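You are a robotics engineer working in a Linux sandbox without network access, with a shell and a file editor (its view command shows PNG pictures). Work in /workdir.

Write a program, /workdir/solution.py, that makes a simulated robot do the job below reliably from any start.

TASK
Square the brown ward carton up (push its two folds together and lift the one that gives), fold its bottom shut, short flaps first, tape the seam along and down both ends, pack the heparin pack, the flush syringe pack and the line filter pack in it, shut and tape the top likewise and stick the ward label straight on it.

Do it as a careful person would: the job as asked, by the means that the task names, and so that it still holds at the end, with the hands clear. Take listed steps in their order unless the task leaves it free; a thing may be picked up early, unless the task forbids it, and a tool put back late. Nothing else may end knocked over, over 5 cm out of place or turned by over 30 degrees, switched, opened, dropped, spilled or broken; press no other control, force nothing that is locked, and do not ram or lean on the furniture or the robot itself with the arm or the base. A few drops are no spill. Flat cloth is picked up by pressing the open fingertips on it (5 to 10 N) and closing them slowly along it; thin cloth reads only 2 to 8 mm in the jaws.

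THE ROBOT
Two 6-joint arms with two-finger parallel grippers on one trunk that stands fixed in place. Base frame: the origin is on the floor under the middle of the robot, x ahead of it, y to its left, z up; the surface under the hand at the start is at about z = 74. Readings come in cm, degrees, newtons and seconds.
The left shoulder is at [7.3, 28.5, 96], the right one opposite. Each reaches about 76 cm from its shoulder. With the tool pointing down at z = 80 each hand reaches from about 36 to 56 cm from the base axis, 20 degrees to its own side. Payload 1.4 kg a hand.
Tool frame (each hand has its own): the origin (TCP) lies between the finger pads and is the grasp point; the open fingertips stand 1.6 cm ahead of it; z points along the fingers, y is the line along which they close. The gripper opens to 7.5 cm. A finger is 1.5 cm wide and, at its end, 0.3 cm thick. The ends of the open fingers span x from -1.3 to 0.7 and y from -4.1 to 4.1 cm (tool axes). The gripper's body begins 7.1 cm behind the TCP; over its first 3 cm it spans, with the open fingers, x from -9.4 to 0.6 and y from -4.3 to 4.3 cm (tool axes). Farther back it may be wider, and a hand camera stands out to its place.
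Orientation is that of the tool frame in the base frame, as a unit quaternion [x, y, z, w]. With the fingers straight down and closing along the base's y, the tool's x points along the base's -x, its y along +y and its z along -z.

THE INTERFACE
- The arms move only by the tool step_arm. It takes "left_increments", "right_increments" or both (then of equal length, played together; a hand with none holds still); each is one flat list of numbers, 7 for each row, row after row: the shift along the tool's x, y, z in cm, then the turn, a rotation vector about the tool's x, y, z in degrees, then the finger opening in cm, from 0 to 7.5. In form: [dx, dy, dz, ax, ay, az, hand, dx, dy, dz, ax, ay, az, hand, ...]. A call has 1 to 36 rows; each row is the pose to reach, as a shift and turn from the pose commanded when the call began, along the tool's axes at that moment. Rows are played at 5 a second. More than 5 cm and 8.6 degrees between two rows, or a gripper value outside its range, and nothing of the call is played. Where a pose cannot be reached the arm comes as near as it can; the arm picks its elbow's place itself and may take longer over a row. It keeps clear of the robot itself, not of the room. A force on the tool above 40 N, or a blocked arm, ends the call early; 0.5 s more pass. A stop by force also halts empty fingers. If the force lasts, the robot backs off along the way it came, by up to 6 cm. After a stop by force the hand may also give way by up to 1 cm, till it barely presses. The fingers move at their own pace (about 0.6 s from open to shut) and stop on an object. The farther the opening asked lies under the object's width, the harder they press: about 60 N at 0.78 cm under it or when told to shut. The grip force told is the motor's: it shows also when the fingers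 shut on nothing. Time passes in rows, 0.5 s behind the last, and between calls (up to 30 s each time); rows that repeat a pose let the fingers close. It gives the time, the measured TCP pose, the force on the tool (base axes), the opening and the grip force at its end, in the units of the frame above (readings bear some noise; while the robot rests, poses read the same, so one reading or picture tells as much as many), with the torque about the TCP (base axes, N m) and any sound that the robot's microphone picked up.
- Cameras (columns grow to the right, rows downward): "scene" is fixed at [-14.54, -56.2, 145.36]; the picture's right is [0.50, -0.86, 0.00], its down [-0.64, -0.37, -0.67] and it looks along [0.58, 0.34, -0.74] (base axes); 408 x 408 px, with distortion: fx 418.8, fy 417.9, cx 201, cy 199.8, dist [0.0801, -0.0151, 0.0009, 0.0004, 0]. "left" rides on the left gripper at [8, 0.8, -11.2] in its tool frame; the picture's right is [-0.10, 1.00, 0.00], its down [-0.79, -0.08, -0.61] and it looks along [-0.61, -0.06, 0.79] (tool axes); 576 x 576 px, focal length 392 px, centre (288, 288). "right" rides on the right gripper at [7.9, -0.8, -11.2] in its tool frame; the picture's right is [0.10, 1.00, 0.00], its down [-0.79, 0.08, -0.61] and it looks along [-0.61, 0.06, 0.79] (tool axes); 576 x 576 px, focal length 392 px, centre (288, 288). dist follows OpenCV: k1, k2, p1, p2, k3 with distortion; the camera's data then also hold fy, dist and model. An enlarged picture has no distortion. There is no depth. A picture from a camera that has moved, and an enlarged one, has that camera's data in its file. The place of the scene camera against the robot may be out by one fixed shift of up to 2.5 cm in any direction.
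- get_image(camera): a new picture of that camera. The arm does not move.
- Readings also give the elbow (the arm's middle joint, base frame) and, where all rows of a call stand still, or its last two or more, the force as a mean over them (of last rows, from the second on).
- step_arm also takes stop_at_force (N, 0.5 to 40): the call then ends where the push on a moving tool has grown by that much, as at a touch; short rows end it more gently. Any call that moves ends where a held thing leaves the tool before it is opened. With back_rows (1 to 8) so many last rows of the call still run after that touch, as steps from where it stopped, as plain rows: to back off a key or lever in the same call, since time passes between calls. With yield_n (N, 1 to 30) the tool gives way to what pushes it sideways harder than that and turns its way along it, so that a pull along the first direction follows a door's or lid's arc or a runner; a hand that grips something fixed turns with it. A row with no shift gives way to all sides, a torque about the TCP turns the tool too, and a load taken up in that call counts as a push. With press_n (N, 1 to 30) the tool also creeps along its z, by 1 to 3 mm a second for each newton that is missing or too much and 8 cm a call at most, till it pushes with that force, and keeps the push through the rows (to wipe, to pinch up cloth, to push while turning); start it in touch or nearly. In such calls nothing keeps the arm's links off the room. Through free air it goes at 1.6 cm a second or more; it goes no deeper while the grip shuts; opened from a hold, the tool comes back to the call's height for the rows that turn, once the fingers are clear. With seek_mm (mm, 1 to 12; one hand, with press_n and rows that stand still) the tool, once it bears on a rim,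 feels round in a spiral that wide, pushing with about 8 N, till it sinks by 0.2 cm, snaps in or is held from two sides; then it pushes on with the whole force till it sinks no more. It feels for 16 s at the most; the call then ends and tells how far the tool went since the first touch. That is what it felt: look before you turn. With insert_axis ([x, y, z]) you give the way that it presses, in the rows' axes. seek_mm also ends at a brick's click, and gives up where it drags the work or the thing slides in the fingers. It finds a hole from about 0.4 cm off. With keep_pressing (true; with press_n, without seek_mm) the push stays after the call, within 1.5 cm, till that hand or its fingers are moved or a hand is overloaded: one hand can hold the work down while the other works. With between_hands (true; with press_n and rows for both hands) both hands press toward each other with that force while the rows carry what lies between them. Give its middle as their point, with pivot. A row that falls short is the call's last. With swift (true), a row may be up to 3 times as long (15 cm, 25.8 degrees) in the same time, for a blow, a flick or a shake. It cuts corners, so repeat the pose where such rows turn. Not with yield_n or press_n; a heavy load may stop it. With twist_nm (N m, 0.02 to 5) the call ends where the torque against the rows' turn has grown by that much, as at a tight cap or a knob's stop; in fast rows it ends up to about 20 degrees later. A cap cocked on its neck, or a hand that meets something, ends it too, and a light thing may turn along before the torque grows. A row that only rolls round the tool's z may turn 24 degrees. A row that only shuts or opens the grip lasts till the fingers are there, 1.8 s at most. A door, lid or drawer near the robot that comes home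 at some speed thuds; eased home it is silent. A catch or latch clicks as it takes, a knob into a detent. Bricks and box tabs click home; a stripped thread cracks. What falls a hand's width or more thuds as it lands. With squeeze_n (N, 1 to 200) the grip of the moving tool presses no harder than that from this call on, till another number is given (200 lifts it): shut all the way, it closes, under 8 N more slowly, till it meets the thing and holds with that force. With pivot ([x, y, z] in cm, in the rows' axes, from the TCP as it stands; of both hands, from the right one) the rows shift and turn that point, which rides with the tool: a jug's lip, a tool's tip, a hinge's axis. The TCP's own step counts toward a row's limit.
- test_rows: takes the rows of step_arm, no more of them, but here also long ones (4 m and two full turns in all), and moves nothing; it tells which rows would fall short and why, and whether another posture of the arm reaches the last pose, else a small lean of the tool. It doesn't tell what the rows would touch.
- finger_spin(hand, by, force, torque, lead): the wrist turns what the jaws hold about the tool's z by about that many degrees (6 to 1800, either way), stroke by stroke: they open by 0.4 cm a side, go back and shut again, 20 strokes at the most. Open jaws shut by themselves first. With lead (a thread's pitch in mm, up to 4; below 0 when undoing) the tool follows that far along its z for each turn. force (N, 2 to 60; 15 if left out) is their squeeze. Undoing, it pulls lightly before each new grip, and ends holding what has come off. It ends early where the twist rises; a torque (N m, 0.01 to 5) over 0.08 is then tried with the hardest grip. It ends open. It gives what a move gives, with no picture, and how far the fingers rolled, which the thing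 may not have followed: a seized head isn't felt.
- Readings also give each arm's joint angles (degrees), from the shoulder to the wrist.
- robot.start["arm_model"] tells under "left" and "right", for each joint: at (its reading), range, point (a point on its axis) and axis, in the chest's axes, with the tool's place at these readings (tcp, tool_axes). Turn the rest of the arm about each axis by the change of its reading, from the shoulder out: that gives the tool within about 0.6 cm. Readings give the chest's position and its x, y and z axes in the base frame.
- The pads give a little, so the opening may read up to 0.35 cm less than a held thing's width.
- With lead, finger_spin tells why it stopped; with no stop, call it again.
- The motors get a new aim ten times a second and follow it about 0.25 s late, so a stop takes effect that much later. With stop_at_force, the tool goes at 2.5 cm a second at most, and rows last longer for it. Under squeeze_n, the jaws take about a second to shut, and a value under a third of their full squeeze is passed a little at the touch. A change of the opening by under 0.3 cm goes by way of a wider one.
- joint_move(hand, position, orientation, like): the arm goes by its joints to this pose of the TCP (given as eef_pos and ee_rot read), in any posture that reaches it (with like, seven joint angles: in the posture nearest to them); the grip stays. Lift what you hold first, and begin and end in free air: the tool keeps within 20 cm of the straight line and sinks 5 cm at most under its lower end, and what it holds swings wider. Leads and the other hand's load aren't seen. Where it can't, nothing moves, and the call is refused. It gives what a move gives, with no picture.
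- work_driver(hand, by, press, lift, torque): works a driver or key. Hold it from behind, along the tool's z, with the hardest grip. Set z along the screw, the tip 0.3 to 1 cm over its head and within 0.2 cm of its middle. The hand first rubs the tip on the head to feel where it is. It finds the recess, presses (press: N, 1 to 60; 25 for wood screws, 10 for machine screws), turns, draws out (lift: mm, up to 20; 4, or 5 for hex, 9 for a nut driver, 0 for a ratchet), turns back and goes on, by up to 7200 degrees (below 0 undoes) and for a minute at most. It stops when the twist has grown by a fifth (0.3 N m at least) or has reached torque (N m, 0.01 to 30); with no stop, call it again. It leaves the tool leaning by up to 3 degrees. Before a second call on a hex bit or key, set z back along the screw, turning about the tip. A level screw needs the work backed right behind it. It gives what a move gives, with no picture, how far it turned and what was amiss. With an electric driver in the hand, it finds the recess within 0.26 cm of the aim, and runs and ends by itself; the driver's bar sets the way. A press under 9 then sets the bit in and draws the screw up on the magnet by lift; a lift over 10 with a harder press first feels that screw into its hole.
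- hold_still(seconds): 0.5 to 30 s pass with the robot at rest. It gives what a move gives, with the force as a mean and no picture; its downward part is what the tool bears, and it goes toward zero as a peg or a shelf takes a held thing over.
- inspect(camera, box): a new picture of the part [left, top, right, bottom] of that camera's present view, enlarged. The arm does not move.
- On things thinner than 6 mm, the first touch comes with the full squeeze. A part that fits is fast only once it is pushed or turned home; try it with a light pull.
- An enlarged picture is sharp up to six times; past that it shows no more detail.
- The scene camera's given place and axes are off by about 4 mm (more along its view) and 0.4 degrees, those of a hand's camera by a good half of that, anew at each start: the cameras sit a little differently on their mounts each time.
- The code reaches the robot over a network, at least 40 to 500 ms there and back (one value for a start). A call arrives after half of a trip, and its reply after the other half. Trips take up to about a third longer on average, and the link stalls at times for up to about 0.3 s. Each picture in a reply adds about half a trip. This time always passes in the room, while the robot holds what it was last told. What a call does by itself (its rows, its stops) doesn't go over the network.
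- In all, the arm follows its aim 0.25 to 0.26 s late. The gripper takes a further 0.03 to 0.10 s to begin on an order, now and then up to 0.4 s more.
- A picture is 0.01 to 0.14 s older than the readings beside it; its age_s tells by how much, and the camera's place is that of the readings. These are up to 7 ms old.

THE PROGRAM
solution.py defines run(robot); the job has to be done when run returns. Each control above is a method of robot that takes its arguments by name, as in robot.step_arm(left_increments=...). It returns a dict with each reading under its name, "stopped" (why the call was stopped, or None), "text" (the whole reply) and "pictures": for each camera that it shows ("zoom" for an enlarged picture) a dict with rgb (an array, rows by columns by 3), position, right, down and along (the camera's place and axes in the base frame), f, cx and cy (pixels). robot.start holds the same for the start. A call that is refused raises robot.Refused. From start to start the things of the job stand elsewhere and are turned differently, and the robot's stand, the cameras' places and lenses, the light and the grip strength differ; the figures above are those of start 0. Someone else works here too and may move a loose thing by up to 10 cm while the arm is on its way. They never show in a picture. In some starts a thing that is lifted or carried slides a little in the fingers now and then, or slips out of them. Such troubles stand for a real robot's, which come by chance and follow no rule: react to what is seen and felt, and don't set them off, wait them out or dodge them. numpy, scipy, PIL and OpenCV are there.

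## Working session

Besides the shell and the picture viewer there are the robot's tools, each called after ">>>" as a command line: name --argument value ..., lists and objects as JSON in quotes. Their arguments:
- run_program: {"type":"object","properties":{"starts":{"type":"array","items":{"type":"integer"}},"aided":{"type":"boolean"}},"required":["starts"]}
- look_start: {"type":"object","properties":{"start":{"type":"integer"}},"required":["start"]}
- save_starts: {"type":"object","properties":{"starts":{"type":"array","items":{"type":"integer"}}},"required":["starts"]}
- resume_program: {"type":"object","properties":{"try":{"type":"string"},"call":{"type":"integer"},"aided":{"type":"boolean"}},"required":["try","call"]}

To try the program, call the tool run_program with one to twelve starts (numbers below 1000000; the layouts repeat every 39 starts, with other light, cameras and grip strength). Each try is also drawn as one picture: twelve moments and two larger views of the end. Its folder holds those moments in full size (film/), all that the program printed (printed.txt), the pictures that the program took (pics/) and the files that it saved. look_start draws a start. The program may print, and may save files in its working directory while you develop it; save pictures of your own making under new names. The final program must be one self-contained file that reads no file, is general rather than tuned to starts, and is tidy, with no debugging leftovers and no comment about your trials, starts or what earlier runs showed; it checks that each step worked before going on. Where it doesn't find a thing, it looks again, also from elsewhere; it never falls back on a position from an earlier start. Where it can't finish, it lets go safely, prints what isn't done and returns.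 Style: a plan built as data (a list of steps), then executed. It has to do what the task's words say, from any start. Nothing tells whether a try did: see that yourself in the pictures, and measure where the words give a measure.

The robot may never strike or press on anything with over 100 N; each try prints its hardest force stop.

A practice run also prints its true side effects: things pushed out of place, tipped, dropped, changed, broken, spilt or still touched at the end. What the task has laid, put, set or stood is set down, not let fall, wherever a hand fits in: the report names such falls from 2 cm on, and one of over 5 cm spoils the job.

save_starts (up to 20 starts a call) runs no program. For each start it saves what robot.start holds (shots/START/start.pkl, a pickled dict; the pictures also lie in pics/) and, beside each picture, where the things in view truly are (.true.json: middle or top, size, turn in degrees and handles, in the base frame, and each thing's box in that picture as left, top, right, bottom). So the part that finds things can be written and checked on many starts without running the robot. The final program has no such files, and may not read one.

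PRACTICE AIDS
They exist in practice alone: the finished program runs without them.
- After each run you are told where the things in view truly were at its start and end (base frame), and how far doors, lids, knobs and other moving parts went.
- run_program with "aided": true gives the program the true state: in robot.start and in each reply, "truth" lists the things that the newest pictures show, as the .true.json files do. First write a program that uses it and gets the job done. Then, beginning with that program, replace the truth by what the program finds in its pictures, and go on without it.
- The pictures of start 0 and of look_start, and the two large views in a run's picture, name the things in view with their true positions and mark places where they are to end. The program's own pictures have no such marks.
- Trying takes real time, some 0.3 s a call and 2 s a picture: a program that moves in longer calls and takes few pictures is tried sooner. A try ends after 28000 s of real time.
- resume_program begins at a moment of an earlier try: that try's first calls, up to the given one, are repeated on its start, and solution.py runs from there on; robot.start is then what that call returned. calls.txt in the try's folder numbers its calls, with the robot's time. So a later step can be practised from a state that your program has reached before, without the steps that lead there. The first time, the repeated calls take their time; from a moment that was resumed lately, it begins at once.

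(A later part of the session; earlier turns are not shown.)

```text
truly, at the end (base frame, cm): brown ward carton middle [47.9, -19.9, 79.5], turned -58.0 degrees; ward label middle [38.9, -25.1, 85.0], turned -149.0 degrees; red tape gun middle [9.6, -58.3, 76.9], turned -35.0 degrees; brown ward carton back wall middle [34.9, -28.1, 79.5], turned to 90.2 degrees (shut 90.0, open 0.0); brown ward carton back top flap middle [38.1, -26.0, 84.8], turned to 90.1 degrees (shut 90.0, open 0.0); brown ward carton right top flap middle [45.3, -30.2, 84.4], turned to 89.9 degrees (shut 90.0, open 0.0); brown ward carton right wall middle [47.3, -33.5, 79.5], turned to 89.8 degrees (shut 90.0, open 0.0); brown ward carton left top flap middle [37.5, -17.7, 84.4], turned to 89.9 degrees (shut 90.0, open 0.0); blue band vial middle [0.2, -75.2, 77.5], turned -165.0 degrees; brown ward carton front top flap middle [44.7, -21.9, 84.8], turned to 90.2 degrees (shut 90.0, open 0.0); green band vial middle [5.7, -80.7, 77.5], turned -125.0 degrees; brown ward carton left wall middle [35.4, -14.5, 79.5], turned to 89.8 degrees (shut 90.0, open 0.0)
truly, parts that move: brown ward carton front top flap turns from 90 (shut) to 0 (open) degrees: 0 at the start, -1.1 to 90.4 on the way, 90.2 at the end; brown ward carton left top flap turns from 90 (shut) to 0 (open) degrees: 0 at the start, -0.1 to 135.6 on the way, 89.9 at the end; brown ward carton left wall turns from 90 (shut) to 0 (open) degrees: 2 at the start, 2 to 135 on the way, 89.8 at the end; brown ward carton back top flap turns from 90 (shut) to 0 (open) degrees: 0 at the start, -1.2 to 90.4 on the way, 90.1 at the end; brown ward carton back wall turns from 90 (shut) to 0 (open) degrees: 178 at the start, 45 to 178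 on the way, 90.2 at the end; brown ward carton front bottom flap turns from 90 (shut) to 0 (open) degrees: 0 at the start, 0 to 90.4 on the way, 90 at the end; brown ward carton left bottom flap turns from 90 (shut) to 0 (open) degrees: 0 at the start, -45.8 to 154.3 on the way, 89.7 at the end; brown ward carton back bottom flap turns from 90 (shut) to 0 (open) degrees: 0 at the start, 0 to 90.4 on the way, 90 at the end
764 The carton is packed, taped and labelled.

start 30: the program ran to its end; ended at 310 s after 146 calls; force stops 3, the hardest at 47 N; side effects: none; picture: runs/094_start30/film.png
truly, at the start (base frame, cm): brown ward carton middle [38.4, -13.8, 74.2], turned -118.0 degrees; heparin pack middle [54.4, 7.4, 76.1], turned 43.0 degrees; brown ward carton inside top [34.2, -11.6, 81.8], turned -118.0 degrees; flush syringe pack middle [58.3, -2.9, 75.8], turned -141.0 degrees; line filter pack middle [68.0, 5.7, 76.0], turned -51.0 degrees; ward label middle [67.5, -10.4, 81.5], turned -112.0 degrees; brown ward carton back wall middle [31.3, -27.0, 75.1], turned to 178.0 degrees (shut 90.0, open 0.0); brown ward carton back bottom flap middle [23.3, -22.7, 75.1], turned to 0.0 degrees (shut 90.0, open 0.0); brown ward carton left bottom flap middle [32.3, -6.6, 74.8], turned to 0.0 degrees (shut 90.0, open 0.0); brown ward carton back top flap middle [39.4, -31.3, 75.1], turned to 0.0 degrees (shut 90.0, open 0.0); brown ward carton front bottom flap middle [30.3, -9.5, 74.2], turned to 0.0 degrees (shut 90.0, open 0.0); brown ward carton left wall middle [40.0, -10.7, 74.8], turned to 2.0 degrees (shut 90.0, open 0.0); brown ward carton front top flap middle [46.4, -18.1, 74.2], turned to 0.0 degrees (shut 90.0, open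 0.0); brown ward carton left top flap middle [47.7, -14.8, 74.8], turned to 0.0 degrees (shut 90.0, open 0.0); carton leaflet middle [51.9, -51.2, 87.3], turned -130.0 degrees; red tape gun middle [10.0, -50.0, 76.9], turned -38.0 degrees
truly, at the end (base frame, cm): brown ward carton middle [38.4, -3.2, 86.9], turned -91.0 degrees; red tape gun middle [31.9, -40.0, 76.7], turned -3.0 degrees; brown ward carton left bottom flap middle [46.4, 7.1, 95.3], turned to -23.2 degrees (shut 90.0, open 0.0); blue band vial middle [3.7, -64.6, 77.5], turned -165.0 degrees; yellow band vial middle [-1.8, -59.0, 77.5], turned -105.0 degrees; green band vial middle [9.2, -70.1, 77.5], turned -125.0 degrees; brown ward carton front bottom flap middle [38.5, -3.2, 96.0], turned to 1.5 degrees (shut 90.0, open 0.0); carton leaflet middle [52.0, -51.3, 87.3], turned -130.0 degrees; brown ward carton front top flap middle [38.4, -3.2, 77.8], turned to 0.5 degrees (shut 90.0, open 0.0); brown ward carton right bottom flap middle [45.5, -16.6, 95.6], turned to 0.5 degrees (shut 90.0, open 0.0); brown ward carton right wall middle [45.5, -16.6, 86.9], turned to 73.3 degrees (shut 90.0, open 0.0); brown ward carton back bottom flap middle [53.0, -7.7, 96.0], turned to 0.0 degrees (shut 90.0, open 0.0)
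truly, parts that move: brown ward carton back wall turns from 90 (shut) to 0 (open) degrees: 178 at the start, 45 to 178 on the way, 106.7 at the end; brown ward carton back bottom flap turns from 90 (shut) to 0 (open) degrees: 0 at the start, 0 to 0 on the way, 0 at the end; brown ward carton left bottom flap turns from 90 (shut) to 0 (open) degrees: 0 at the start, -47.4 to 0 on the way, -23.2 at the end; brown ward carton back top flap turns from 90 (shut) to 0 (open) degrees: 0 at the start, -0.8 to 1.1 on the way, 1.1 at the end; brown ward carton front bottom flap turns from 90 (shut) to 0 (open) degrees: 0 at the start, 0 to 1.5 on the way, 1.5 at the end; brown ward carton left wall turns from 90 (shut) to 0 (open) degrees: 2 at the start, 2 to 135 on the way, 73.3 at the end; brown ward carton front top flap turns from 90 (shut) to 0 (open) degrees: 0 at the start, 0 to 4.6 on the way, 0.5 at the end; brown ward carton left top flap turns from 90 (shut) to 0 (open) degrees: 0 at the start, 0 to 0.4 on the way, 0.4 at the end
110 Trouble while trying to lay the tape gun ready: stopped in row 1 (right hand): the force on the tool passed its limit at 40 N (the readings are from a
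111 Trouble while freeing the hands: stopped in row 4 (right hand): the force on the tool passed its limit at 47 N (the readings are from after the stop);
112 Trouble while freeing the hands: stopped in row 3 (right hand): the force on the tool passed its limit at 42 N (the readings are from after the stop);
128 Trouble while trying to lay the tape gun ready: the tape gun is nowhere to be seen
145 Trouble while trying to lay the tape gun ready: the tape gun is nowhere to be seen
146 Not done: lay the tape gun ready; fold the bottom's short flaps; fold the bottom's long flaps; tape the bottom; turn the carton over; find a place for

start 31: the program ran to its end; ended at 624 s after 265 calls; force stops 0; side effects: none; picture: runs/094_start31/film.png
truly, at the start (base frame, cm): heparin pack middle [44.7, 1.0, 76.1], turned -137.0 degrees; brown ward carton inside top [32.9, -24.4, 81.8], turned -135.0 degrees; flush syringe pack middle [54.1, -12.5, 75.8], turned -127.0 degrees; line filter pack middle [64.4, -30.3, 76.0], turned 153.0 degrees; ward label middle [70.1, -17.8, 81.5], turned -135.0 degrees; brown ward carton back bottom flap middle [19.1, -31.9, 75.1], turned to 0.0 degrees (shut 90.0, open 0.0); brown ward carton back wall middle [25.6, -38.3, 75.1], turned to 178.0 degrees (shut 90.0, open 0.0); brown ward carton front bottom flap middle [29.7, -21.3, 74.2], turned to 0.0 degrees (shut 90.0, open 0.0); brown ward carton left bottom flap middle [32.5, -19.1, 74.8], turned to 0.0 degrees (shut 90.0, open 0.0); brown ward carton left wall middle [38.7, -25.2, 74.8], turned to 2.0 degrees (shut 90.0, open 0.0); brown ward carton right wall middle [23.1, -40.8, 74.4], turned to 2.0 degrees (shut 90.0, open 0.0); brown ward carton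 back top flap middle [32.1, -44.8, 75.1], turned to 0.0 degrees (shut 90.0, open 0.0); brown ward carton front top flap middle [42.7, -34.2, 74.2], turned to 0.0 degrees (shut 90.0, open 0.0); brown ward carton left top flap middle [44.9, -31.4, 74.8], turned to 0.0 degrees (shut 90.0, open 0.0); brown ward carton right top flap middle [29.3, -47.0, 74.4], turned to -0.0 degrees (shut 90.0, open 0.0); red tape gun middle [9.5, -59.2, 76.9], turned -35.0 degrees
truly, at the end (base frame, cm): brown ward carton middle [33.8, -28.4, 86.9], turned -58.0 degrees; brown ward carton inside top [40.3, -24.4, 91.6], turned -58.0 degrees; line filter pack middle [64.4, -30.3, 76.0], turned 153.0 degrees; ward label middle [70.1, -17.8, 81.5], turned -135.0 degrees; brown ward carton front bottom flap middle [36.1, -27.0, 94.9], turned to 45.3 degrees (shut 90.0, open 0.0); brown ward carton front top flap middle [33.8, -28.4, 77.8], turned to 1.0 degrees (shut 90.0, open 0.0); brown ward carton right bottom flap middle [44.5, -30.8, 91.8], turned to 90.2 degrees (shut 90.0, open 0.0); brown ward carton right wall middle [46.4, -34.1, 86.9], turned to 87.5 degrees (shut 90.0, open 0.0); brown ward carton left bottom flap middle [36.5, -18.4, 91.8], turned to 90.3 degrees (shut 90.0, open 0.0); brown ward carton back bottom flap middle [44.9, -22.3, 94.9], turned to 44.7 degrees (shut 90.0, open 0.0); brown ward carton right top flap middle [46.3, -34.1, 78.2], turned to 1.1 degrees (shut 90.0, open 0.0); brown ward carton left wall middle [34.6, -15.1, 86.9], turned to 87.5 degrees (shut 90.0, open 0.0); blue band vial middle [0.2, -75.2, 77.5], turned -165.0 degrees; brown ward carton back wall middle [47.2, -20.9, 86.9], turned to 92.5 degrees (shut 90.0, open 0.0); green band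 vial middle [5.7, -80.7, 77.5], turned -125.0 degrees; red tape gun middle [57.3, -49.6, 82.1], turned 144.0 degrees
truly, parts that move: brown ward carton back bottom flap turns from 90 (shut) to 0 (open) degrees: 0 at the start, -1.1 to 78.3 on the way, 44.7 at the end; brown ward carton back wall turns from 90 (shut) to 0 (open) degrees: 178 at the start, 45 to 178 on the way, 92.5 at the end; brown ward carton front bottom flap turns from 90 (shut) to 0 (open) degrees: 0 at the start, 0 to 79.2 on the way, 45.3 at the end; brown ward carton left bottom flap turns from 90 (shut) to 0 (open) degrees: 0 at the start, -45.4 to 150.4 on the way, 90.3 at the end; brown ward carton left wall turns from 90 (shut) to 0 (open) degrees: 2 at the start, 2 to 135 on the way, 87.5 at the end; brown ward carton right wall turns from 90 (shut) to 0 (open) degrees: 2 at the start, 2 to 135 on the way, 87.5 at the end; brown ward carton back top flap turns from 90 (shut) to 0 (open) degrees: 0 at the start, -1 to 2.8 on the way, 1.1 at the end; brown ward carton front top flap turns from 90 (shut) to 0 (open) degrees: 0 at the start, 0 to 2.2 on the way, 1 at the end
227 Trouble while trying to tape the bottom: stopped in row 10 (right hand): the held thing left the tool; the commanded pose is now the measured one
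247 Trouble while trying to tape the bottom: the tape gun is nowhere to be seen
265 Trouble while trying to tape the bottom: the tape gun is nowhere to be seen
265 Not done: tape the bottom; turn the carton over; find a place for packing; pack the heparin pack; pack the flush syringe pack; pack the line filter pa

start 32: the program ran to its end; ended at 2052 s after 868 calls; force stops 1, the hardest at 42 N; side effects: flush syringe pack was let fall 2 cm into its place; picture: runs/094_start32/film.png
truly, at the start (base frame, cm): heparin pack middle [52.2, -16.8, 76.1], turned 144.0 degrees; brown ward carton inside top [36.4, -27.9, 81.8], turned -135.0 degrees; flush syringe pack middle [62.9, -11.7, 75.8], turned 155.0 degrees; line filter pack middle [64.6, -34.6, 76.0], turned -3.0 degrees; ward label middle [73.7, -21.4, 81.5], turned -135.0 degrees; brown ward carton back bottom flap middle [22.7, -35.4, 75.1], turned to 0.0 degrees (shut 90.0, open 0.0); brown ward carton back wall middle [29.1, -41.9, 75.1], turned to 178.0 degrees (shut 90.0, open 0.0); brown ward carton front bottom flap middle [33.3, -24.8, 74.2], turned to 0.0 degrees (shut 90.0, open 0.0); brown ward carton back top flap middle [35.6, -48.3, 75.1], turned to 0.0 degrees (shut 90.0, open 0.0); brown ward carton left bottom flap middle [36.0, -22.6, 74.8], turned to 0.0 degrees (shut 90.0, open 0.0); brown ward carton left wall middle [42.2, -28.8, 74.8], turned to 2.0 degrees (shut 90.0, open 0.0); brown ward carton front top flap middle [46.2, -37.7, 74.2], turned to 0.0 degrees (shut 90.0, open 0.0); brown ward carton left top flap middle [48.4, -35.0, 74.8], turned to 0.0 degrees (shut 90.0, open 0.0); red tape gun middle [13.1, -62.7, 76.9], turned -35.0 degrees
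truly, at the end (base frame, cm): brown ward carton middle [47.4, -19.1, 79.5], turned -59.0 degrees; ward label middle [37.7, -23.3, 85.0], turned -149.0 degrees; red tape gun middle [13.4, -62.6, 76.9], turned -35.0 degrees; brown ward carton back wall middle [34.3, -27.2, 79.5], turned to 90.8 degrees (shut 90.0, open 0.0); brown ward carton back top flap middle [37.6, -25.3, 84.8], turned to 89.9 degrees (shut 90.0, open 0.0); brown ward carton right top flap middle [44.6, -29.5, 84.4], turned to 89.9 degrees (shut 90.0, open 0.0); brown ward carton right wall middle [46.6, -32.8, 79.5], turned to 89.2 degrees (shut 90.0, open 0.0); brown ward carton left top flap middle [37.1, -16.8, 84.4], turned to 89.9 degrees (shut 90.0, open 0.0); red band vial middle [-7.3, -67.7, 77.5], turned -145.0 degrees; yellow band vial middle [-1.8, -73.2, 77.5], turned -105.0 degrees; brown ward carton front top flap middle [44.1, -21.1, 84.8], turned to 90.2 degrees (shut 90.0, open 0.0); blue band vial middle [3.7, -78.7, 77.5], turned -165.0 degrees; brown ward carton left wall middle [35.0, -13.6, 79.5], turned to 89.2 degrees (shut 90.0, open 0.0); green band vial middle [9.3, -84.2, 77.5], turned -125.0 degrees
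truly, parts that move: brown ward carton back bottom flap turns from 90 (shut) to 0 (open) degrees: 0 at the start, 0 to 90.4 on the way, 89.9 at the end; brown ward carton back wall turns from 90 (shut) to 0 (open) degrees: 178 at the start, 45 to 178 on the way, 90.8 at the end; brown ward carton front bottom flap turns from 90 (shut) to 0 (open) degrees: 0 at the start, 0 to 90.5 on the way, 89.9 at the end; brown ward carton back top flap turns from 90 (shut) to 0 (open) degrees: 0 at the start, -1.7 to 90.3 on the way, 89.9 at the end; brown ward carton left bottom flap turns from 90 (shut) to 0 (open) degrees: 0 at the start, -45.4 to 150.4 on the way, 89.7 at the end; brown ward carton left wall turns from 90 (shut) to 0 (open) degrees: 2 at the start, 2 to 135 on the way, 89.2 at the end; brown ward carton front top flap turns from 90 (shut) to 0 (open) degrees: 0 at the start, -5.8 to 90.3 on the way, 90.2 at the end; brown ward carton left top flap turns from 90 (shut) to 0 (open) degrees: 0 at the start, -1.5 to 135.6 on the way, 89.9 at the end
274 Trouble while trying to tape the bottom: stopped in row 25 (right hand): the held thing left the tool; the commanded pose is now the measured one
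868 The carton is packed, taped and labelled.

start 33: the program ran to its end; ended at 1732 s after 720 calls; force stops 0; side effects: none; picture: runs/094_start33/film.png
truly, at the start (base frame, cm): brown ward carton middle [35.0, -20.7, 74.2], turned -154.0 degrees; heparin pack middle [42.9, -0.4, 76.1], turned 66.0 degrees; brown ward carton inside top [32.9, -16.4, 81.8], turned -154.0 degrees; flush syringe pack middle [59.4, -0.2, 75.8], turned -137.0 degrees; line filter pack middle [56.4, -17.4, 76.0], turned 149.0 degrees; ward label middle [70.0, -7.4, 81.5], turned -148.0 degrees; brown ward carton left top flap middle [42.0, -27.0, 74.8], turned to 0.0 degrees (shut 90.0, open 0.0); brown ward carton front top flap middle [39.0, -28.9, 74.2], turned to 0.0 degrees (shut 90.0, open 0.0); brown ward carton left wall middle [38.2, -19.2, 74.8], turned to 2.0 degrees (shut 90.0, open 0.0); brown ward carton back top flap middle [25.5, -35.4, 75.1], turned to 0.0 degrees (shut 90.0, open 0.0); brown ward carton left bottom flap middle [34.4, -11.3, 74.8], turned to 0.0 degrees (shut 90.0, open 0.0); brown ward carton back wall middle [21.5, -27.2, 75.1], turned to 178.0 degrees (shut 90.0, open 0.0); brown ward carton front bottom flap middle [31.0, -12.5, 74.2], turned to 0.0 degrees (shut 90.0, open 0.0); brown ward carton back bottom flap middle [17.5, -19.0, 75.1], turned to 0.0 degrees (shut 90.0, open 0.0); carton leaflet middle [54.9, -48.9, 87.3], turned -134.0 degrees; red tape gun middle [16.6, -57.4, 76.9], turned -45.0 degrees
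truly, at the end (base frame, cm): brown ward carton middle [46.2, -16.3, 79.5], turned -58.0 degrees; ward label middle [37.5, -21.4, 85.0], turned -145.0 degrees; red tape gun middle [16.7, -57.1, 76.9], turned -45.0 degrees; brown ward carton back wall middle [33.2, -24.5, 79.5], turned to 90.0 degrees (shut 90.0, open 0.0); blue band vial middle [0.2, -68.1, 77.5], turned -165.0 degrees; yellow band vial middle [-5.3, -62.6, 77.5], turned -105.0 degrees; brown ward carton back top flap middle [36.5, -22.4, 84.8], turned to 90.2 degrees (shut 90.0, open 0.0); green band vial middle [5.7, -73.6, 77.5], turned -125.0 degrees; red band vial middle [-10.8, -57.1, 77.5], turned -145.0 degrees; carton leaflet middle [54.9, -48.9, 87.3], turned -134.0 degrees; brown ward carton front top flap middle [43.0, -18.3, 84.8], turned to 90.3 degrees (shut 90.0, open 0.0); brown ward carton left wall middle [33.8, -10.9, 79.5], turned to 90.0 degrees (shut 90.0, open 0.0); green vial adapter middle [-17.9, -64.8, 75.7], turned 45.0 degrees
truly, parts that move: brown ward carton left top flap turns from 90 (shut) to 0 (open) degrees: 0 at the start, -2.6 to 135.5 on the way, 90 at the end; brown ward carton front top flap turns from 90 (shut) to 0 (open) degrees: 0 at the start, -2 to 90.6 on the way, 90.3 at the end; brown ward carton left wall turns from 90 (shut) to 0 (open) degrees: 2 at the start, 2 to 135 on the way, 90 at the end; brown ward carton back top flap turns from 90 (shut) to 0 (open) degrees: 0 at the start, -3.2 to 90.6 on the way, 90.2 at the end; brown ward carton left bottom flap turns from 90 (shut) to 0 (open) degrees: 0 at the start, -45.4 to 150 on the way, 90.2 at the end; brown ward carton back wall turns from 90 (shut) to 0 (open) degrees: 178 at the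 start, 45 to 178 on the way, 90 at the end; brown ward carton front bottom flap turns from 90 (shut) to 0 (open) degrees: 0 at the start, -0.2 to 90.7 on the way, 90.2 at the end; brown ward carton back bottom flap turns from 90 (shut) to 0 (open) degrees: 0 at the start, 0 to 90.7 on the way, 90 at the end
720 The carton is packed, taped and labelled.

start 34: the program ran to its end; ended at 1632 s after 761 calls; force stops 0; side effects: none; picture: runs/094_start34/film.png
truly, at the start (base frame, cm): heparin pack middle [64.1, 7.2, 76.1], turned -20.0 degrees; brown ward carton inside top [43.0, -18.6, 81.8], turned -121.0 degrees; flush syringe pack middle [47.1, 2.1, 75.8], turned 133.0 degrees; line filter pack middle [63.5, -7.9, 76.0], turned 84.0 degrees; ward label middle [71.5, -17.1, 81.5], turned -122.0 degrees; brown ward carton back bottom flap middle [31.5, -29.2, 75.1], turned to 0.0 degrees (shut 90.0, open 0.0); brown ward carton front bottom flap middle [39.3, -16.3, 74.2], turned to 0.0 degrees (shut 90.0, open 0.0); brown ward carton left bottom flap middle [41.4, -13.5, 74.8], turned to 0.0 degrees (shut 90.0, open 0.0); brown ward carton back wall middle [39.3, -33.9, 75.1], turned to 178.0 degrees (shut 90.0, open 0.0); brown ward carton left wall middle [48.9, -18.1, 74.8], turned to 2.0 degrees (shut 90.0, open 0.0); brown ward carton back top flap middle [47.1, -38.6, 75.1], turned to 0.0 degrees (shut 90.0, open 0.0); brown ward carton front top flap middle [54.9, -25.8, 74.2], turned to 0.0 degrees (shut 90.0, open 0.0); brown ward carton left top flap middle [56.4, -22.6, 74.8], turned to 0.0 degrees (shut 90.0, open 0.0); red tape gun middle [22.7, -50.9, 76.9], turned -19.0 degrees; carton leaflet middle [62.6,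 -50.6, 87.3], turned -135.0 degrees; label feeder middle [73.7, -18.4, 77.7], turned -122.0 degrees
truly, at the end (base frame, cm): brown ward carton middle [46.1, -18.3, 79.5], turned -57.0 degrees; ward label middle [38.1, -24.4, 85.0], turned -144.0 degrees; red tape gun middle [22.7, -51.5, 76.9], turned -20.0 degrees; blue band vial middle [3.7, -64.6, 77.5], turned -165.0 degrees; yellow band vial middle [-1.8, -59.0, 77.5], turned -105.0 degrees; brown ward carton back wall middle [33.3, -26.8, 79.5], turned to 90.4 degrees (shut 90.0, open 0.0); green band vial middle [9.2, -70.1, 77.5], turned -125.0 degrees; red band vial middle [-7.3, -53.5, 77.5], turned -145.0 degrees; brown ward carton back top flap middle [36.5, -24.7, 84.8], turned to 90.1 degrees (shut 90.0, open 0.0); brown ward carton right wall middle [45.8, -31.9, 79.5], turned to 89.6 degrees (shut 90.0, open 0.0); brown ward carton left top flap middle [35.7, -16.4, 84.4], turned to 90.0 degrees (shut 90.0, open 0.0); brown ward carton front top flap middle [42.9, -20.4, 84.8], turned to 90.3 degrees (shut 90.0, open 0.0); green vial adapter middle [-14.4, -61.3, 75.7], turned 45.0 degrees; brown ward carton left wall middle [33.6, -13.2, 79.5], turned to 89.6 degrees (shut 90.0, open 0.0)
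truly, parts that move: brown ward carton back bottom flap turns from 90 (shut) to 0 (open) degrees: 0 at the start, -1.7 to 90.4 on the way, 90 at the end; brown ward carton front bottom flap turns from 90 (shut) to 0 (open) degrees: 0 at the start, 0 to 90.4 on the way, 90.1 at the end; brown ward carton left bottom flap turns from 90 (shut) to 0 (open) degrees: 0 at the start, -45.1 to 148.3 on the way, 89.9 at the end; brown ward carton back wall turns from 90 (shut) to 0 (open) degrees: 178 at the start, 45 to 178 on the way, 90.4 at the end; brown ward carton left wall turns from 90 (shut) to 0 (open) degrees: 2 at the start, 2 to 135 on the way, 89.6 at the end; brown ward carton back top flap turns from 90 (shut) to 0 (open) degrees: 0 at the start, -1.7 to 90.4 on the way, 90.1 at the end; brown ward carton front top flap turns from 90 (shut) to 0 (open) degrees: 0 at the start, -1.2 to 90.4 on the way, 90.3 at the end; brown ward carton left top flap turns from 90 (shut) to 0 (open) degrees: 0 at the start, 0 to 135.4 on the way, 90 at the end
761 The carton is packed, taped and labelled.

start 35: the program ran to its end; ended at 668 s after 316 calls; force stops 0; side effects: none; picture: runs/094_start35/film.png
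truly, at the start (base frame, cm): brown ward carton middle [31.3, -21.6, 74.2], turned -128.0 degrees; heparin pack middle [38.3, 1.8, 76.1], turned 74.0 degrees; brown ward carton inside top [27.5, -18.7, 81.8], turned -128.0 degrees; flush syringe pack middle [52.3, -9.4, 75.8], turned 56.0 degrees; line filter pack middle [48.8, 9.5, 76.0], turned -11.0 degrees; ward label middle [64.9, -12.6, 81.5], turned -114.0 degrees; brown ward carton back top flap middle [29.2, -39.1, 75.1], turned to 0.0 degrees (shut 90.0, open 0.0); brown ward carton back wall middle [22.0, -33.5, 75.1], turned to 178.0 degrees (shut 90.0, open 0.0); brown ward carton front top flap middle [38.5, -27.2, 74.2], turned to 0.0 degrees (shut 90.0, open 0.0); brown ward carton left top flap middle [40.3, -24.2, 74.8], turned to 0.0 degrees (shut 90.0, open 0.0); brown ward carton left wall middle [33.4, -18.9, 74.8], turned to 2.0 degrees (shut 90.0, open 0.0); brown ward carton left bottom flap middle [26.5, -13.5, 74.8], turned to 0.0 degrees (shut 90.0, open 0.0); brown ward carton back bottom flap middle [14.8, -27.8, 75.1], turned to 0.0 degrees (shut 90.0, open 0.0); brown ward carton front bottom flap middle [24.1, -16.0, 74.2], turned to 0.0 degrees (shut 90.0, open 0.0); carton leaflet middle [54.2, -51.6, 87.3], turned -136.0 degrees; red tape gun middle [2.6, -54.6, 76.9], turned -27.0 degrees
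truly, at the end (base frame, cm): brown ward carton middle [27.8, -36.8, 85.3], turned 48.0 degrees; heparin pack middle [38.3, 1.8, 76.1], turned 74.0 degrees; flush syringe pack middle [59.4, -3.9, 75.8], turned 57.0 degrees; line filter pack middle [48.8, 9.5, 76.0], turned -11.0 degrees; ward label middle [64.9, -12.6, 81.5], turned -114.0 degrees; brown ward carton left top flap middle [26.2, -25.7, 95.4], turned to 16.9 degrees (shut 90.0, open 0.0); brown ward carton left wall middle [32.6, -31.4, 96.5], turned to 87.4 degrees (shut 90.0, open 0.0); brown ward carton left bottom flap middle [36.3, -34.8, 92.7], turned to 88.6 degrees (shut 90.0, open 0.0); brown ward carton front top flap middle [21.0, -30.7, 85.3], turned to -0.0 degrees (shut 90.0, open 0.0); brown ward carton back top flap middle [31.2, -19.3, 85.4], turned to 0.9 degrees (shut 90.0, open 0.0); brown ward carton back wall middle [38.0, -25.4, 85.4], turned to 92.6 degrees (shut 90.0, open 0.0); brown ward carton front bottom flap middle [35.5, -40.5, 85.4], turned to 39.1 degrees (shut 90.0, open 0.0); brown ward carton back bottom flap middle [41.8, -32.7, 85.2], turned to 50.9 degrees (shut 90.0, open 0.0)
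truly, parts that move: brown ward carton back top flap turns from 90 (shut) to 0 (open) degrees: 0 at the start, -0.8 to 4.3 on the way, 0.9 at the end; brown ward carton back wall turns from 90 (shut) to 0 (open) degrees: 178 at the start, 45 to 178 on the way, 92.6 at the end; brown ward carton front top flap turns from 90 (shut) to 0 (open) degrees: 0 at the start, -0.8 to 4.3 on the way, -0 at the end; brown ward carton left top flap turns from 90 (shut) to 0 (open) degrees: 0 at the start, -0.2 to 37 on the way, 16.9 at the end; brown ward carton left wall turns from 90 (shut) to 0 (open) degrees: 2 at the start, 2 to 135 on the way, 87.4 at the end; brown ward carton left bottom flap turns from 90 (shut) to 0 (open) degrees: 0 at the start, -45.9 to 147 on the way, 88.6 at the end; brown ward carton back bottom flap turns from 90 (shut) to 0 (open) degrees: 0 at the start, -0.3 to 90.3 on the way, 50.9 at the end; brown ward carton front bottom flap turns from 90 (shut) to 0 (open) degrees: 0 at the start, -0.1 to 79.4 on the way, 39.1 at the end
282 Trouble while trying to tape the bottom: the tape gun has slipped from the fingers
299 Trouble while trying to tape the bottom: the carton is not standing where it was
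301 Trouble while freeing the hands: the right hand does not reach that far
302 Trouble while freeing the hands: the right hand does not reach that far
314 Trouble while trying to tape the bottom: the carton is not standing where it was
315 Trouble while freeing the hands: the right hand does not reach that far
316 Trouble while freeing the hands: the right hand does not reach that far
316 Not done: tape the bottom; turn the carton over; find a place for packing; pack the heparin pack; pack the flush syringe pack; pack the line filter pa
```

```bash
cd /workdir && cat src/j_tape.py
```

```text
# ---------------------------------------------------------------- the tape gun

GUN, GUN_WEIGHT, HANDLE = 'tape gun', 4.9, 2.2
ROLLER, GUN_MIDDLE = np.array([14.15, -5, 2.9]), np.array([2.5, -0.5, 2.9])
# The gun lies nose away, but is worked with the hand the other way round: so it is first turned on the table.
TURNING_GRIPS = [(abs(lean) * 0.02 + abs(x + 7) * 0.1, Pose([x, -1.75, 2.9], turn(Y * lean) @ axes(-Z, x=-X)))
                 for x in (-6, -7.5, -9) for lean in (-24, -12, 0, 10, 20)]
WORKING_GRIP = Pose([-5, -1.75, 2.9], axes(heading(0, -65), x=X))
# The roller's way in the carton's frame: x, z, the nose's tilt, and the push along x and z.
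TAPE_START = [(-14.2, -5.1, 90, 0, 0), (-12.4, -4.8, 90, 3, 1), (-12.4, -4.6, 90, 7, 1), (-12.4, -3.6, 90, 7, 1)]
TAPE_ON = [(-12.4, -2, 90, 6, 1), (-12.4, 0.2, 90, 5, 1), (-12.05, 1.2, 86, 4, -2), (-11.2, 1.6, 82, 2, -5), (-8, 1.6, 70, 2, -7),
           (-4, 1.6, 70, 2, -7), (-0.3, 1.6, 72, 2, -7)]
TAPE_OFF = [(3.5, 1.6, 65, 2, -7), (7, 1.6, 55, 2, -7), (10.5, 1.6, 45, 2, -7), (13.4, 1, 37, 2, 0), (13.1, -1, 33, 0.5, -1.5)]
TAPE_DOWN = [(12.3, -1.3, 33, -4.5, -1.5), (12.3, -2.4, 33, -6, -2), (12.3, -3.5, 33, -6, -2), (12.3, -4.6, 33, -6, -2), (12.3, -4.7, 33, -7, -2)]
TAPE_CUT = [(13.2, -4.8, 45, 0, 0), (13.5, -4.8, 60, 0, 0), (15.3, -4.8, 75, 0, 0), (18, -5.5, 82, 0, 0), (20.5, -6, 85, 0, 0), (23, -6.5, 85, 0, 0),
            (25, -6.5, 87, 0, 0)]


class Taper(Folder):
    held = dropped = gun_start = None
    strips = ()

    def grip_keys(self, frame, grip):
        return [frame @ grip + Z * 0.4, frame @ grip @ Pose(Z * -7)]

    def hover(self, name, grip, opening):
        """Brings the right hand before a grip and looks at the thing from there. False, if it has been moved."""
        self.arrive('right', self.grip_keys(foot(self.places[name]), grip)[1], opening)
        return self.locate(name, 'right', self.look('right')) < 2.5

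    def take(self, name, grip, opening, width, lift, squeeze=200):
        """Shuts the right hand on a thing and lifts it a little. False, if it holds nothing of that width."""
        goal = foot(self.places[name]) @ grip
        if max(np.divide(self.command['right'].gap(goal @ Pose(Z * -7)), (3, 20))) > 1:
            self.arrive('right', goal @ Pose(Z * -7), opening)
        self.move('right', goal @ Pose(Z * -3.5), opening=opening, speed=2)
        self.settle('right', tries=1)
        self.move('right', goal, speed=1.2)
        more = self.grip('right', 0, squeeze) - width
        print('   take', name, round(more, 2))  #dev
        if not -0.7 < more < 0.4 + 3 * abs(grip.R[2, 1]):
            self.grip('right', opening)
            self.move('right', goal @ Pose(Z * -7), speed=2)
            return False
        self.held, self.lying, self.held_width = name, self.places[name], width
        self.hold, self.load['right'] = grip, carried(grip.inverse(), BALLS[name])
        self.put(name, None)
        self.move('right', goal + lift, speed=1.2)
        self.keep_hold()
        return True

    def holds(self):
        return self.width('right') > self.held_width - 1.3

    def keep_hold(self):
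        if not self.holds():
            raise Slip('the %s has slipped from the fingers' % self.held)

    def release(self):
        self.held, self.load['right'] = None, EMPTY

    def lay(self, name, place, opening):
        goal = foot(place) @ self.hold
        if max(self.command['right'].gap(goal)) > 2:
            self.travel('right', goal + Z * 5)
        self.move('right', goal + Z, goal, speed=0.8)
        self.grip('right', opening)
        self.release()
        self.put(name, place)
        self.move('right', goal @ Pose(Z * -7), speed=2)

    def turning_grip(self, *frames):
        _, grip, room, _ = self.best('right', TURNING_GRIPS, lambda grip: [pose for frame in frames for pose in self.grip_keys(frame, grip)],
                                     opening=5, skip=(GUN, 'table', 'arm'))
        return grip, room

    def turning_way(self, place):
        """The grip and the frames by which the gun is best swung round to this place, and the room that they leave."""
        fixed, start, best = Obstacles(self.things, (GUN,)), foot(self.places[GUN]), (-99, None, None)
        shift = np.r_[(place - self.places[GUN])[:2], 0]
        for delay, detour in product((1, 2, 0.5), sorted(product(range(-6, 7, 3), range(-6, 10, 3), [0]), key=np.linalg.norm)):
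            frames = [Pose(start.p + shift * share + np.multiply(detour, abs(sin(180 * share)) ** 0.5), start.toward(foot(place), share ** delay).R)
                      for share in np.linspace(0, 1, 9)]
            room = min(fixed.nearest(carried(frame, BALLS[GUN]))[0] for frame in frames) + 1
            if room > best[0]:
                grip, hand_room = self.turning_grip(*frames[::2])
                best = max(best, (min(room, hand_room), grip, frames), key=lambda way: way[0])
            if best[0] > 1.5:
                break
        return best

    def turn_gun(self, place):
        for _ in range(4):
            room, grip, frames = self.turning_way(place)
            if room < -0.5:
                raise Trouble('there is no room to turn the tape gun')
            if self.hover(GUN, grip, 5) and self.take(GUN, grip, 5, HANDLE, Z * 0.7):
                self.move('right', *[frame @ grip + Z * 0.7 for frame in frames[1:]], speed=1.5, spin=4)
                self.lay(GUN, place, 5)
                if self.locate(GUN, 'right', self.look('right')) < 2:
                    return
        raise Trouble('the tape gun could not be turned')

    def stage_gun(self):
        """Lays the gun where the working grip can be taken, out of the carton's way."""
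        self.shift_until(GUN, lambda frame, slack: self.turning_grip(frame)[1] > 0.4 + 0.8 * slack, force=9)
        here = self.places[GUN]
        self.gun_start = here if self.gun_start is None else self.gun_start
        fixed, gauge = Obstacles(self.things, (GUN,)), self.gauge('right', 4.5, (GUN, 'table', 'arm'))
        zone, places = self.claim(), []
        for shift in product(range(-10, 17, 2), range(-10, 17, 2), range(-10, 121, 10)):
            place = self.gun_start + shift
            frame = foot(place)
            room = gauge(self.grip_keys(frame, WORKING_GRIP), 0.5)[0]
            if room > 0.5:
                balls = carried(frame, BALLS[GUN])
                room = min(room, fixed.nearest(balls)[0], between(balls, zone) + 1, self.desk.margin(frame.at(HUB)) - 4,
                           Obstacles(TRUNK).nearest(balls + [0, 0, 4, 0])[0], 2)
                places += [(np.hypot(*(place - here)[:2]) * 0.05 + abs(shift[2]) * 0.005 - room, tuple(place))] * int(room > 0.3)
        best = -0.5, None
        for _, place in sorted(places)[:40]:
            best = max(best, (self.turning_way(place)[0] if any(place != here) else 2, place), key=lambda pair: pair[0])
            if best[0] > 0:
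                break
        if best[1] is None:
            raise Trouble('there is no place to lay the tape gun ready')
        self.gun_stage = np.array(best[1])
        print('   stage', self.gun_home.round(), self.gun_start.round(), self.gun_stage.round())  #dev
        if any(self.gun_stage != here):
            self.turn_gun(self.gun_stage)

    def return_gun(self):
        self.rest('left')
        self.locate(GUN, 'right')
        if np.linalg.norm((self.places[GUN] - self.gun_start) / (1, 1, 5)) > 2.5:
            self.turn_gun(self.gun_start)
        for _ in range(3):
            if np.hypot(*(self.places[GUN] - self.gun_home)[:2]) < 2.5:
                return
            here = foot(self.places[GUN])
            self.slide(GUN, [here.toward(foot(self.gun_home), share) for share in np.linspace(0, 1, 8)], 9)
        raise Trouble('the tape gun does not slide back to its place')

    def upright(self, x, z, tilt, y=0):
        """The right hand's pose for the roller at this place in the carton's frame."""
        R = np.column_stack([heading(180, -tilt), heading(180, 90 - tilt), Y])
        return self.carton.frame @ placing(np.array([x, y, z]), R, ROLLER) @ self.hold

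    def bearing_on(self, pose, force):
        """The command that carries the gun at this pose and presses its roller on with this force."""
        roller, middle, lift = self.hold.local(ROLLER), self.hold.local(GUN_MIDDLE), Z * GUN_WEIGHT
        return pushing('right', pose, force + lift, roller, cross(pose.R @ (middle - roller), lift) * 0.01)

    def check_gun(self):
        """The left hand looks how the gun lies in the right one, and where that puts it against the carton. True, if it is fit to work."""
        views = self.watch('left', self.carton.frame.at(0, 0, 7), 42, 35, OPEN)
        tool, height = self.pose('right'), self.carton.height

        def hold(values):
            return Pose(self.hold.p + values[:3], turn(values[3:]) @ self.hold.R)

        def gun(values):
            return [('tape', box) for colour, box in parts_of(GUN, tool @ hold(values).inverse()) if colour != 'red']

        cover, spread = Cover(views, ['tape']), np.array([1.2, 0.4, 1, 1.5, 6, 1.5])
        _, start = climb(lambda values: cover.sums(gun(values))[0] - 5 * ((values / spread) ** 2).sum(), np.zeros(6), spread, 3)
        fit = Fit(views, lambda values: gun(values[:6]) + Carton(values[6:], height).parts(), np.r_[np.zeros(6), self.carton.values],
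                  np.r_[spread, 0.5, 0.5, 1.5, 1.5, 5, 5, 5, 5], self.calibration, start=np.r_[start, self.carton.values])
        count, match = agreement(views, gun(fit.values[:6]), self.screens())
        print('   gun in hand', start, fit.values[:6], fit.doubt[:6], count, round(match, 2), (fit.values[6:] - self.carton.values)[:3], gun_miss(self, tool @ hold(fit.values[:6]).inverse(), fit.values[6:]))  #dev
        if count < 15 or match < 0.5 or abs(fit.values[4]) > 14:
            return False
        self.learn(fit)
        self.hold = (tool @ hold(fit.values[:6]).inverse()).inverse() @ self.pose('right')
        self.stand(Carton(fit.values[6:], height))
        return True

    def fetch_gun(self):
        for _ in range(4):
            self.rest('left')
            self.locate(GUN, 'right')
            if self.gauge('right', 4.5, (GUN, 'table'))(self.grip_keys(foot(self.places[GUN]), WORKING_GRIP))[0] < 0.2:
                self.stage_gun()
            if self.take(GUN, WORKING_GRIP, 4.5, HANDLE, Z * 4):
                self.travel('right', self.bearing_on(self.upright(-4, 9.5, 65), ZERO))
                self.keep_hold()
                if self.check_gun():
                    return
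                self.lay(GUN, self.gun_stage, 4.5)
        raise Trouble('the tape gun could not be taken')

    def shut_flaps(self):
        """The open left hand comes down on both long flaps and follows them till they lie flat. Returns its pose there."""
        frame = self.carton.frame

        def astride(fold):
            pose = frame @ placing(np.array([7, 0, 0.4 + FOLD_RADIUS * cos(fold) + 0.3 * sin(fold)]), pointing(180, 45), TIP)
            return pose, min(OPEN, 2 * (FLAP - FOLD_RADIUS * sin(fold) + 0.3 * cos(fold)))

        self.arrive('left', astride(25)[0] + Z * 2, OPEN)
        self.play({'left': [(pushing('left', astride(fold)[0], -Z * 20 * ramp(fold, 35, 70)), astride(fold)[1]) for fold in (25, *range(30, 91, 4), 90)]})
        peek(self, 'shut', frame.local(self.pose('left').at(TIP)))  #dev
        if frame.local(self.pose('left').at(TIP))[2] > 1.8:
            raise Trouble('the long flaps do not shut')
        self.stand(self.carton.folded(**dict.fromkeys(WALLS, 90)))
        return astride(90)[0]

    def roll_to(self, x, z, tilt, push_x, push_z):
        """Leads the roller to a place and takes out how it drifts wherever it does not press. Returns by how much it misses."""
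        frame, force, text = self.carton.frame, np.array([push_x, 0, push_z]), ''
        with suppress(Trouble):
            pose = self.upright(x + self.drift[0], z + self.drift[2], tilt, self.drift[1])
            text = self.move('right', self.bearing_on(pose, frame.R @ force), speed=0.5, spin=3, rows=3)
        self.keep_hold()
        miss = [x, 0, z] - frame.local(self.pose('right').at(self.hold.local(ROLLER)))
        self.drift += 0.6 * np.clip(miss, -0.8, 0.8) * (abs(force) < 3) * (force.any() or x < 0 or Y)
        self.sounds += re.findall(r'\b(?:rip|snap)\b', text)
        print(f' {x},{z}:', *miss.round(1), *re.findall(r'\b(?:rip|snap)\b', text), end=';')  #dev
        return miss

    def roll(self, way):
        """Rolls along the way, and returns what the tape sounded like."""
        self.sounds = []
        for step in way:
            miss = self.roll_to(*step)
            if way is TAPE_DOWN and miss[2] < -0.5:
                self.roll_to(13.6, step[1], 29, 0, -1.5)
                self.roll_to(*step)
            if way is TAPE_CUT and 'snap' in self.sounds:
                break
        return self.sounds

    def change_hold(self, astride):
        """The left hand gets out of the gun's way, and holds the carton down beside the seam instead. Returns its pose there."""
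        axes, ahead = self.carton.frame.R, [self.upright(*step[:3]) for step in TAPE_OFF + TAPE_DOWN + TAPE_CUT]
        gun = {'gun %d %d' % (i, k): box for i, pose in enumerate(ahead) for k, (_, box) in enumerate(parts_of(GUN, pose @ self.hold.inverse()))}
        for shift in ((1.5, -0.5, 0.7), (5, -1.5, 1.8)):
            with suppress(Trouble):
                self.move('left', astride + axes @ shift, speed=1)
        return self.hold_down('left', [(x, -5.7, 0.6) for x in (3, 6, 0, -3)], axes @ [2, 0, -22], skip=('flap',),
                              other=np.vstack([arm_balls('right', pose, 2) for pose in ahead]), extra=gun)

    def run_gun(self):
        """Lays one strip from the far wall over the seam to the near wall, and notes whether it took at the start and ran on unbroken."""
        self.travel('right', self.bearing_on(self.upright(-16, -3, 90), ZERO))
        astride, self.drift = self.shut_flaps(), np.zeros(3)
        start, sounds = self.roll(TAPE_START), self.roll(TAPE_ON)
        peek(self, 'half')  #dev
        holder = self.change_hold(astride)
        sounds += self.roll(TAPE_OFF)
        self.roll(TAPE_DOWN)
        peek(self, 'down')  #dev
        self.roll(TAPE_CUT)
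        self.strips += (start[-1:] == ['rip'] and 'snap' not in sounds,)
        self.move('right', self.bearing_on(self.upright(21, -4, 85), ZERO), speed=1)
        self.let_go('left', holder)
        self.move('right', *[self.bearing_on(self.upright(*step), ZERO) for step in ((19, 4, 88, 4), (8, 7, 88, 7))], speed=2)
        self.rest('left')
        self.lay(GUN, self.gun_stage, 4.5)

    def taped(self, views, points):
        """Which of the points on the carton's middle plane show tape: a deeper orange than the card on both sides."""
        frame, marks = self.carton.frame, np.zeros(len(points), bool)
        for view in views:
            pixels = view.project(frame.at(points[:, None] + np.outer((-5.2, -0.6, 0.6, 5.2), Y)))
            orange = sample(view.orange, pixels)
            marks |= (sample(view.open, pixels).min(axis=1) > 0.9) & (orange[:, 1:3].min(axis=1) - orange[:, ::3].min(axis=1) > 0.25)
        return marks

    def tape_lies(self):
        """Whether the pictures show the flaps shut, and tape all along the seam and well down the near wall."""
        views = self.find_carton(self.carton.folded(inner=50, outer=50), loose=0)
        frame = self.carton.frame
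        along = self.taped(views, np.outer(np.arange(-10, 10.1), X) + Z * 0.6)
        views = self.watch('left', frame.at(9, 0, -2), 28, facing=frame.R[:, 0])
        self.stand(Carton(self.fit_carton(views, self.carton, 0).values, self.carton.height))
        down = self.taped(views, X * 11.2 - np.outer(np.arange(0.5, 10, 0.5), Z))
        print('   tape', *(''.join('.#'[int(k)] for k in marks) for marks in (along, down)))  #dev
        return min(self.carton.folds['inner'], self.carton.folds['outer']) > 80 and along.mean() > 0.9 and down[1:6].all()

    def tape(self):
        while not ((any(self.strips) or len(self.strips) > 1) and self.tape_lies()):
            if len(self.strips) > 2:
                raise Trouble('the tape does not lie along the seam and down the ends')
            self.straighten('site')
            self.fetch_gun()
            self.run_gun()
        self.strips = ()
```

```bash
cd /workdir && cat dev/tr.sh; for s in 27 31 32 35; do echo "=== $s"; grep -n -B7 -A5 -m1 -E "Trouble while trying to tape" runs/094_start$s/log.txt | cut -c1-230; done
```

```text
#!/bin/bash
# dev/tr.sh RUNDIR [lines before] [which trouble]: the log before a trouble
sed 's/np.float64//g;s/array//g;s/  */ /g' $1/log.txt | grep -m${3:-1} -B${2:-6} '^TROUBLE' | tail -n $((${2:-6}+1)) | cut -c1-${W:-330}
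=== 27
82-   carton [ 40.  -24.9 117.5  -2.5  86.3  42.6  85.2  44.5] 254 0.95 ('miss', array([-1.7, -0.3,  0.2]), 'bbf=44 fbf=44 lbf=88 lw=88 rbf=88 rw=88')
83-== 4 fold_long_flaps #342 59s cpu 67 
84-#350 carried l[36.4, -14.8, 86.9] r[49.4, -33.0, 86.9] b[49.3, -19.7, 86.9] [36.5, -28.2, 86.9] -54.0 90 bbf=44 fbf=44 ftf=1 lbf=88 lw=88 rbf=88 rtf=1 rw=88
85-   carton [ 41.  -24.1 124.8  -3.2  85.9  41.   85.2  44.5] 244 0.93 ('miss', array([-1.9, -0.2, -0.8]), 'bbf=44 fbf=44 lbf=88 lw=88 rbf=88 rw=88')
86-   take tape gun -0.03
87-   gun in hand [ 0.3  -0.3  -0.25  0.    0.    0.  ] [ 0.25 -0.02 -0.23 -0.21  0.56 -0.08] [0.38 0.37 0.42 1.23 1.51 1.42] 34 0.74 [0.09 0.05 0.48] ('miss', array([-0.5,  0. ,  0.1]), 91)
88-  ! 369 ['heard: thud']
89:Trouble while trying to tape the bottom: stopped in row 3 (right hand): the held thing left the tool; the commanded pose is now the measured one
90-TROUBLE 370 Slip ['tape:2042', 'run_gun:2001', 'shut_flaps:1955', 'arrive:599', 'travel:596', 'play:377']
91-   carton [ 37.7 -19.2 127.4  -2.1  85.5  42.7  78.6  43.9] 253 0.91 ('miss', array([-1.6, -0.3, -0.1]), 'bbf=44 fbf=44 lbf=88 lw=88 rbf=88 rw=88')
92-#391 carried l[36.4, -14.9, 86.9] r[49.3, -33.1, 86.9] b[49.2, -19.7, 86.9] [36.5, -28.3, 86.9] -55.0 90 bbf=44 btf=1 fbf=44 ftf=1 lbf=87 lw=89 rbf=88 rw=89
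93-   carton [ 40.9 -24.1 124.2  -2.6  85.4  40.6  79.1  44.2] 235 0.93 ('miss', array([-1.9, -0.1, -1.1]), 'bbf=44 fbf=44 lbf=87 lw=89 rbf=88 rw=89')
94-Trouble while trying to tape the bottom: there is no way to slide the tape gun
=== 31
48-#202 pinched inner [ 0.  -9.8  5.8] [ 0.    0.98 -0.17] l[34.6, -15.2, 86.9] r[46.6, -34.2, 86.9] b[47.2, -20.9, 86.9] [33.9, -28.5, 86.9] -58.0 90 bbf=45 ftf=1 lbf=90 lw=87 rbf=90 rtf=1 rw=87
49-#205 twisted 81 l[34.6, -15.1, 86.9] r[46.4, -34.1, 86.9] b[47.2, -20.8, 86.9] [33.8, -28.3, 86.9] -58.0 90 bbf=45 fbf=79 lbf=90 lw=87 rbf=90 rtf=1 rw=87
50-   carton [ 39.5 -24.8 120.9  -2.7  87.   43.8  86.8  44.5] 262 0.96 ('miss', array([-1. , -0.2, -1. ]), 'bbf=45 fbf=45 lbf=90 lw=88 rbf=90 rw=88')
51-== 4 fold_long_flaps #212 64s cpu 56 
52-   take tape gun -0.02
53-   gun in hand [0.  0.  0.5 0.  0.  0. ] [-0.29 -0.01  0.21 -0.12  0.85 -0.03] [0.37 0.37 0.38 1.37 1.27 1.4 ] 45 0.98 [0.1  0.05 0.41] 
54-  ! 227 ['heard: thud']
55:Trouble while trying to tape the bottom: stopped in row 10 (right hand): the held thing left the tool; the commanded pose is now the measured one
56-TROUBLE 227 Slip ['tape:2042', 'run_gun:2000', 'travel:596', 'play:377']
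57-   carton [ 39.4 -24.8 121.   -2.1  83.8  43.3  86.1  44.4] 254 0.89 ('miss', array([-1.1, -0.2, -0.8]), 'bbf=45 fbf=45 lbf=90 lw=88 rbf=90 rw=88')
58-Trouble while trying to tape the bottom: the tape gun is nowhere to be seen
59-TROUBLE 247 Trouble ['locate:1188']
60-   carton [ 39.4 -24.8 121.   -2.1  83.3  43.6  85.9  44.6] 255 0.9 ('miss', array([-1.1, -0.2, -0.8]), 'bbf=45 fbf=45 lbf=90 lw=88 rbf=90 rw=88')
=== 32
52-#246 twisted 82 l[34.7, -13.9, 86.9] r[45.3, -33.6, 86.9] b[46.9, -20.4, 86.9] [33.1, -27.2, 86.9] -62.0 90 bbf=46 btf=1 fbf=79 lbf=90 lw=88 rbf=89 rw=88
53-   carton [ 39.6 -24.4 117.5  -2.6  86.8  43.2  86.4  45.5] 256 0.96 ('miss', array([-0.5, -0.6, -0.8]), 'bbf=46 fbf=45 lbf=90 lw=88 rbf=89 rw=88')
54-== 4 fold_long_flaps #253 64s cpu 51 
55-#260 carried l[35.0, -14.2, 86.9] r[48.4, -32.1, 86.9] b[48.0, -18.8, 86.9] [35.3, -27.5, 86.9] -53.0 90 bbf=46 btf=1 fbf=45 lbf=90 lw=87 rbf=89 rtf=1 rw=87
56-   carton [ 41.1 -23.7 125.6  -3.9  85.6  41.9  86.5  45.6] 245 0.94 ('miss', array([-0.6, -0.5, -1.2]), 'bbf=46 fbf=45 lbf=90 lw=87 rbf=89 rw=87')
57-   take tape gun 0.01
58-  ! 274 ['heard: thud']
59:Trouble while trying to tape the bottom: stopped in row 25 (right hand): the held thing left the tool; the commanded pose is now the measured one
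60-TROUBLE 274 Slip ['tape:2041', 'fetch_gun:1940', 'travel:596', 'play:377']
61-   carton [ 42.9 -21.1 136.5  -3.2  85.7  42.9  85.8  44.7] 232 0.87 ('miss', array([-0.2, -0.7, -0.7]), 'bbf=46 fbf=45 lbf=90 lw=87 rbf=89 rw=87')
62-#286 carried l[34.8, -14.2, 86.9] r[47.7, -32.4, 86.9] b[47.6, -18.9, 86.9] [34.9, -27.6, 86.9] -55.0 90 bbf=46 fbf=45 ftf=1 lbf=90 lw=89 rbf=89 rtf=1 rw=89
63-   carton [ 40.7 -23.9 124.2  -2.2  85.7  41.4  85.9  45.2] 229 0.91 ('miss', array([-0.5, -0.6, -1.1]), 'bbf=46 fbf=45 lbf=90 lw=89 rbf=89 rw=89')
64-   slide tape gun right [ 45.81 -62.51] [ 41.31 -59.51] 0 room 4.4
=== 35
270-  ! 275 ['head pan, tilt: [-9.0, 60.5]']
271-   hold [ 3.  -5.7  0.6] [-0.71  0.3  -0.64] (np.float64(1.8151724923183892), 'carton outer wall')
272-  ! 278 ['head pan, tilt: [-9.0, 60.5]']
273-  ! 279 ['head pan, tilt: [-9.0, 60.5]']
274-  ! 280 ['head pan, tilt: [-9.0, 60.5]']
275-  ! 281 ['head pan, tilt: [-9.0, 60.5]']
276-  ! 282 ['head pan, tilt: [-9.0, 60.5]']
277:Trouble while trying to tape the bottom: the tape gun has slipped from the fingers
278-TROUBLE 282 Slip ['tape:2042', 'run_gun:2005', 'roll:1980', 'roll_to:1969', 'keep_hold:1812']
279-  ! 283 ['head pan, tilt: [-9.0, 60.5]']
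280-  ! 284 ['head pan, tilt: [-9.0, 60.5]']
281-  ! 286 ['head pan, tilt: [-9.0, 60.5]']
282-  ! 287 ['head pan, tilt: [-9.0, 60.5]']
```

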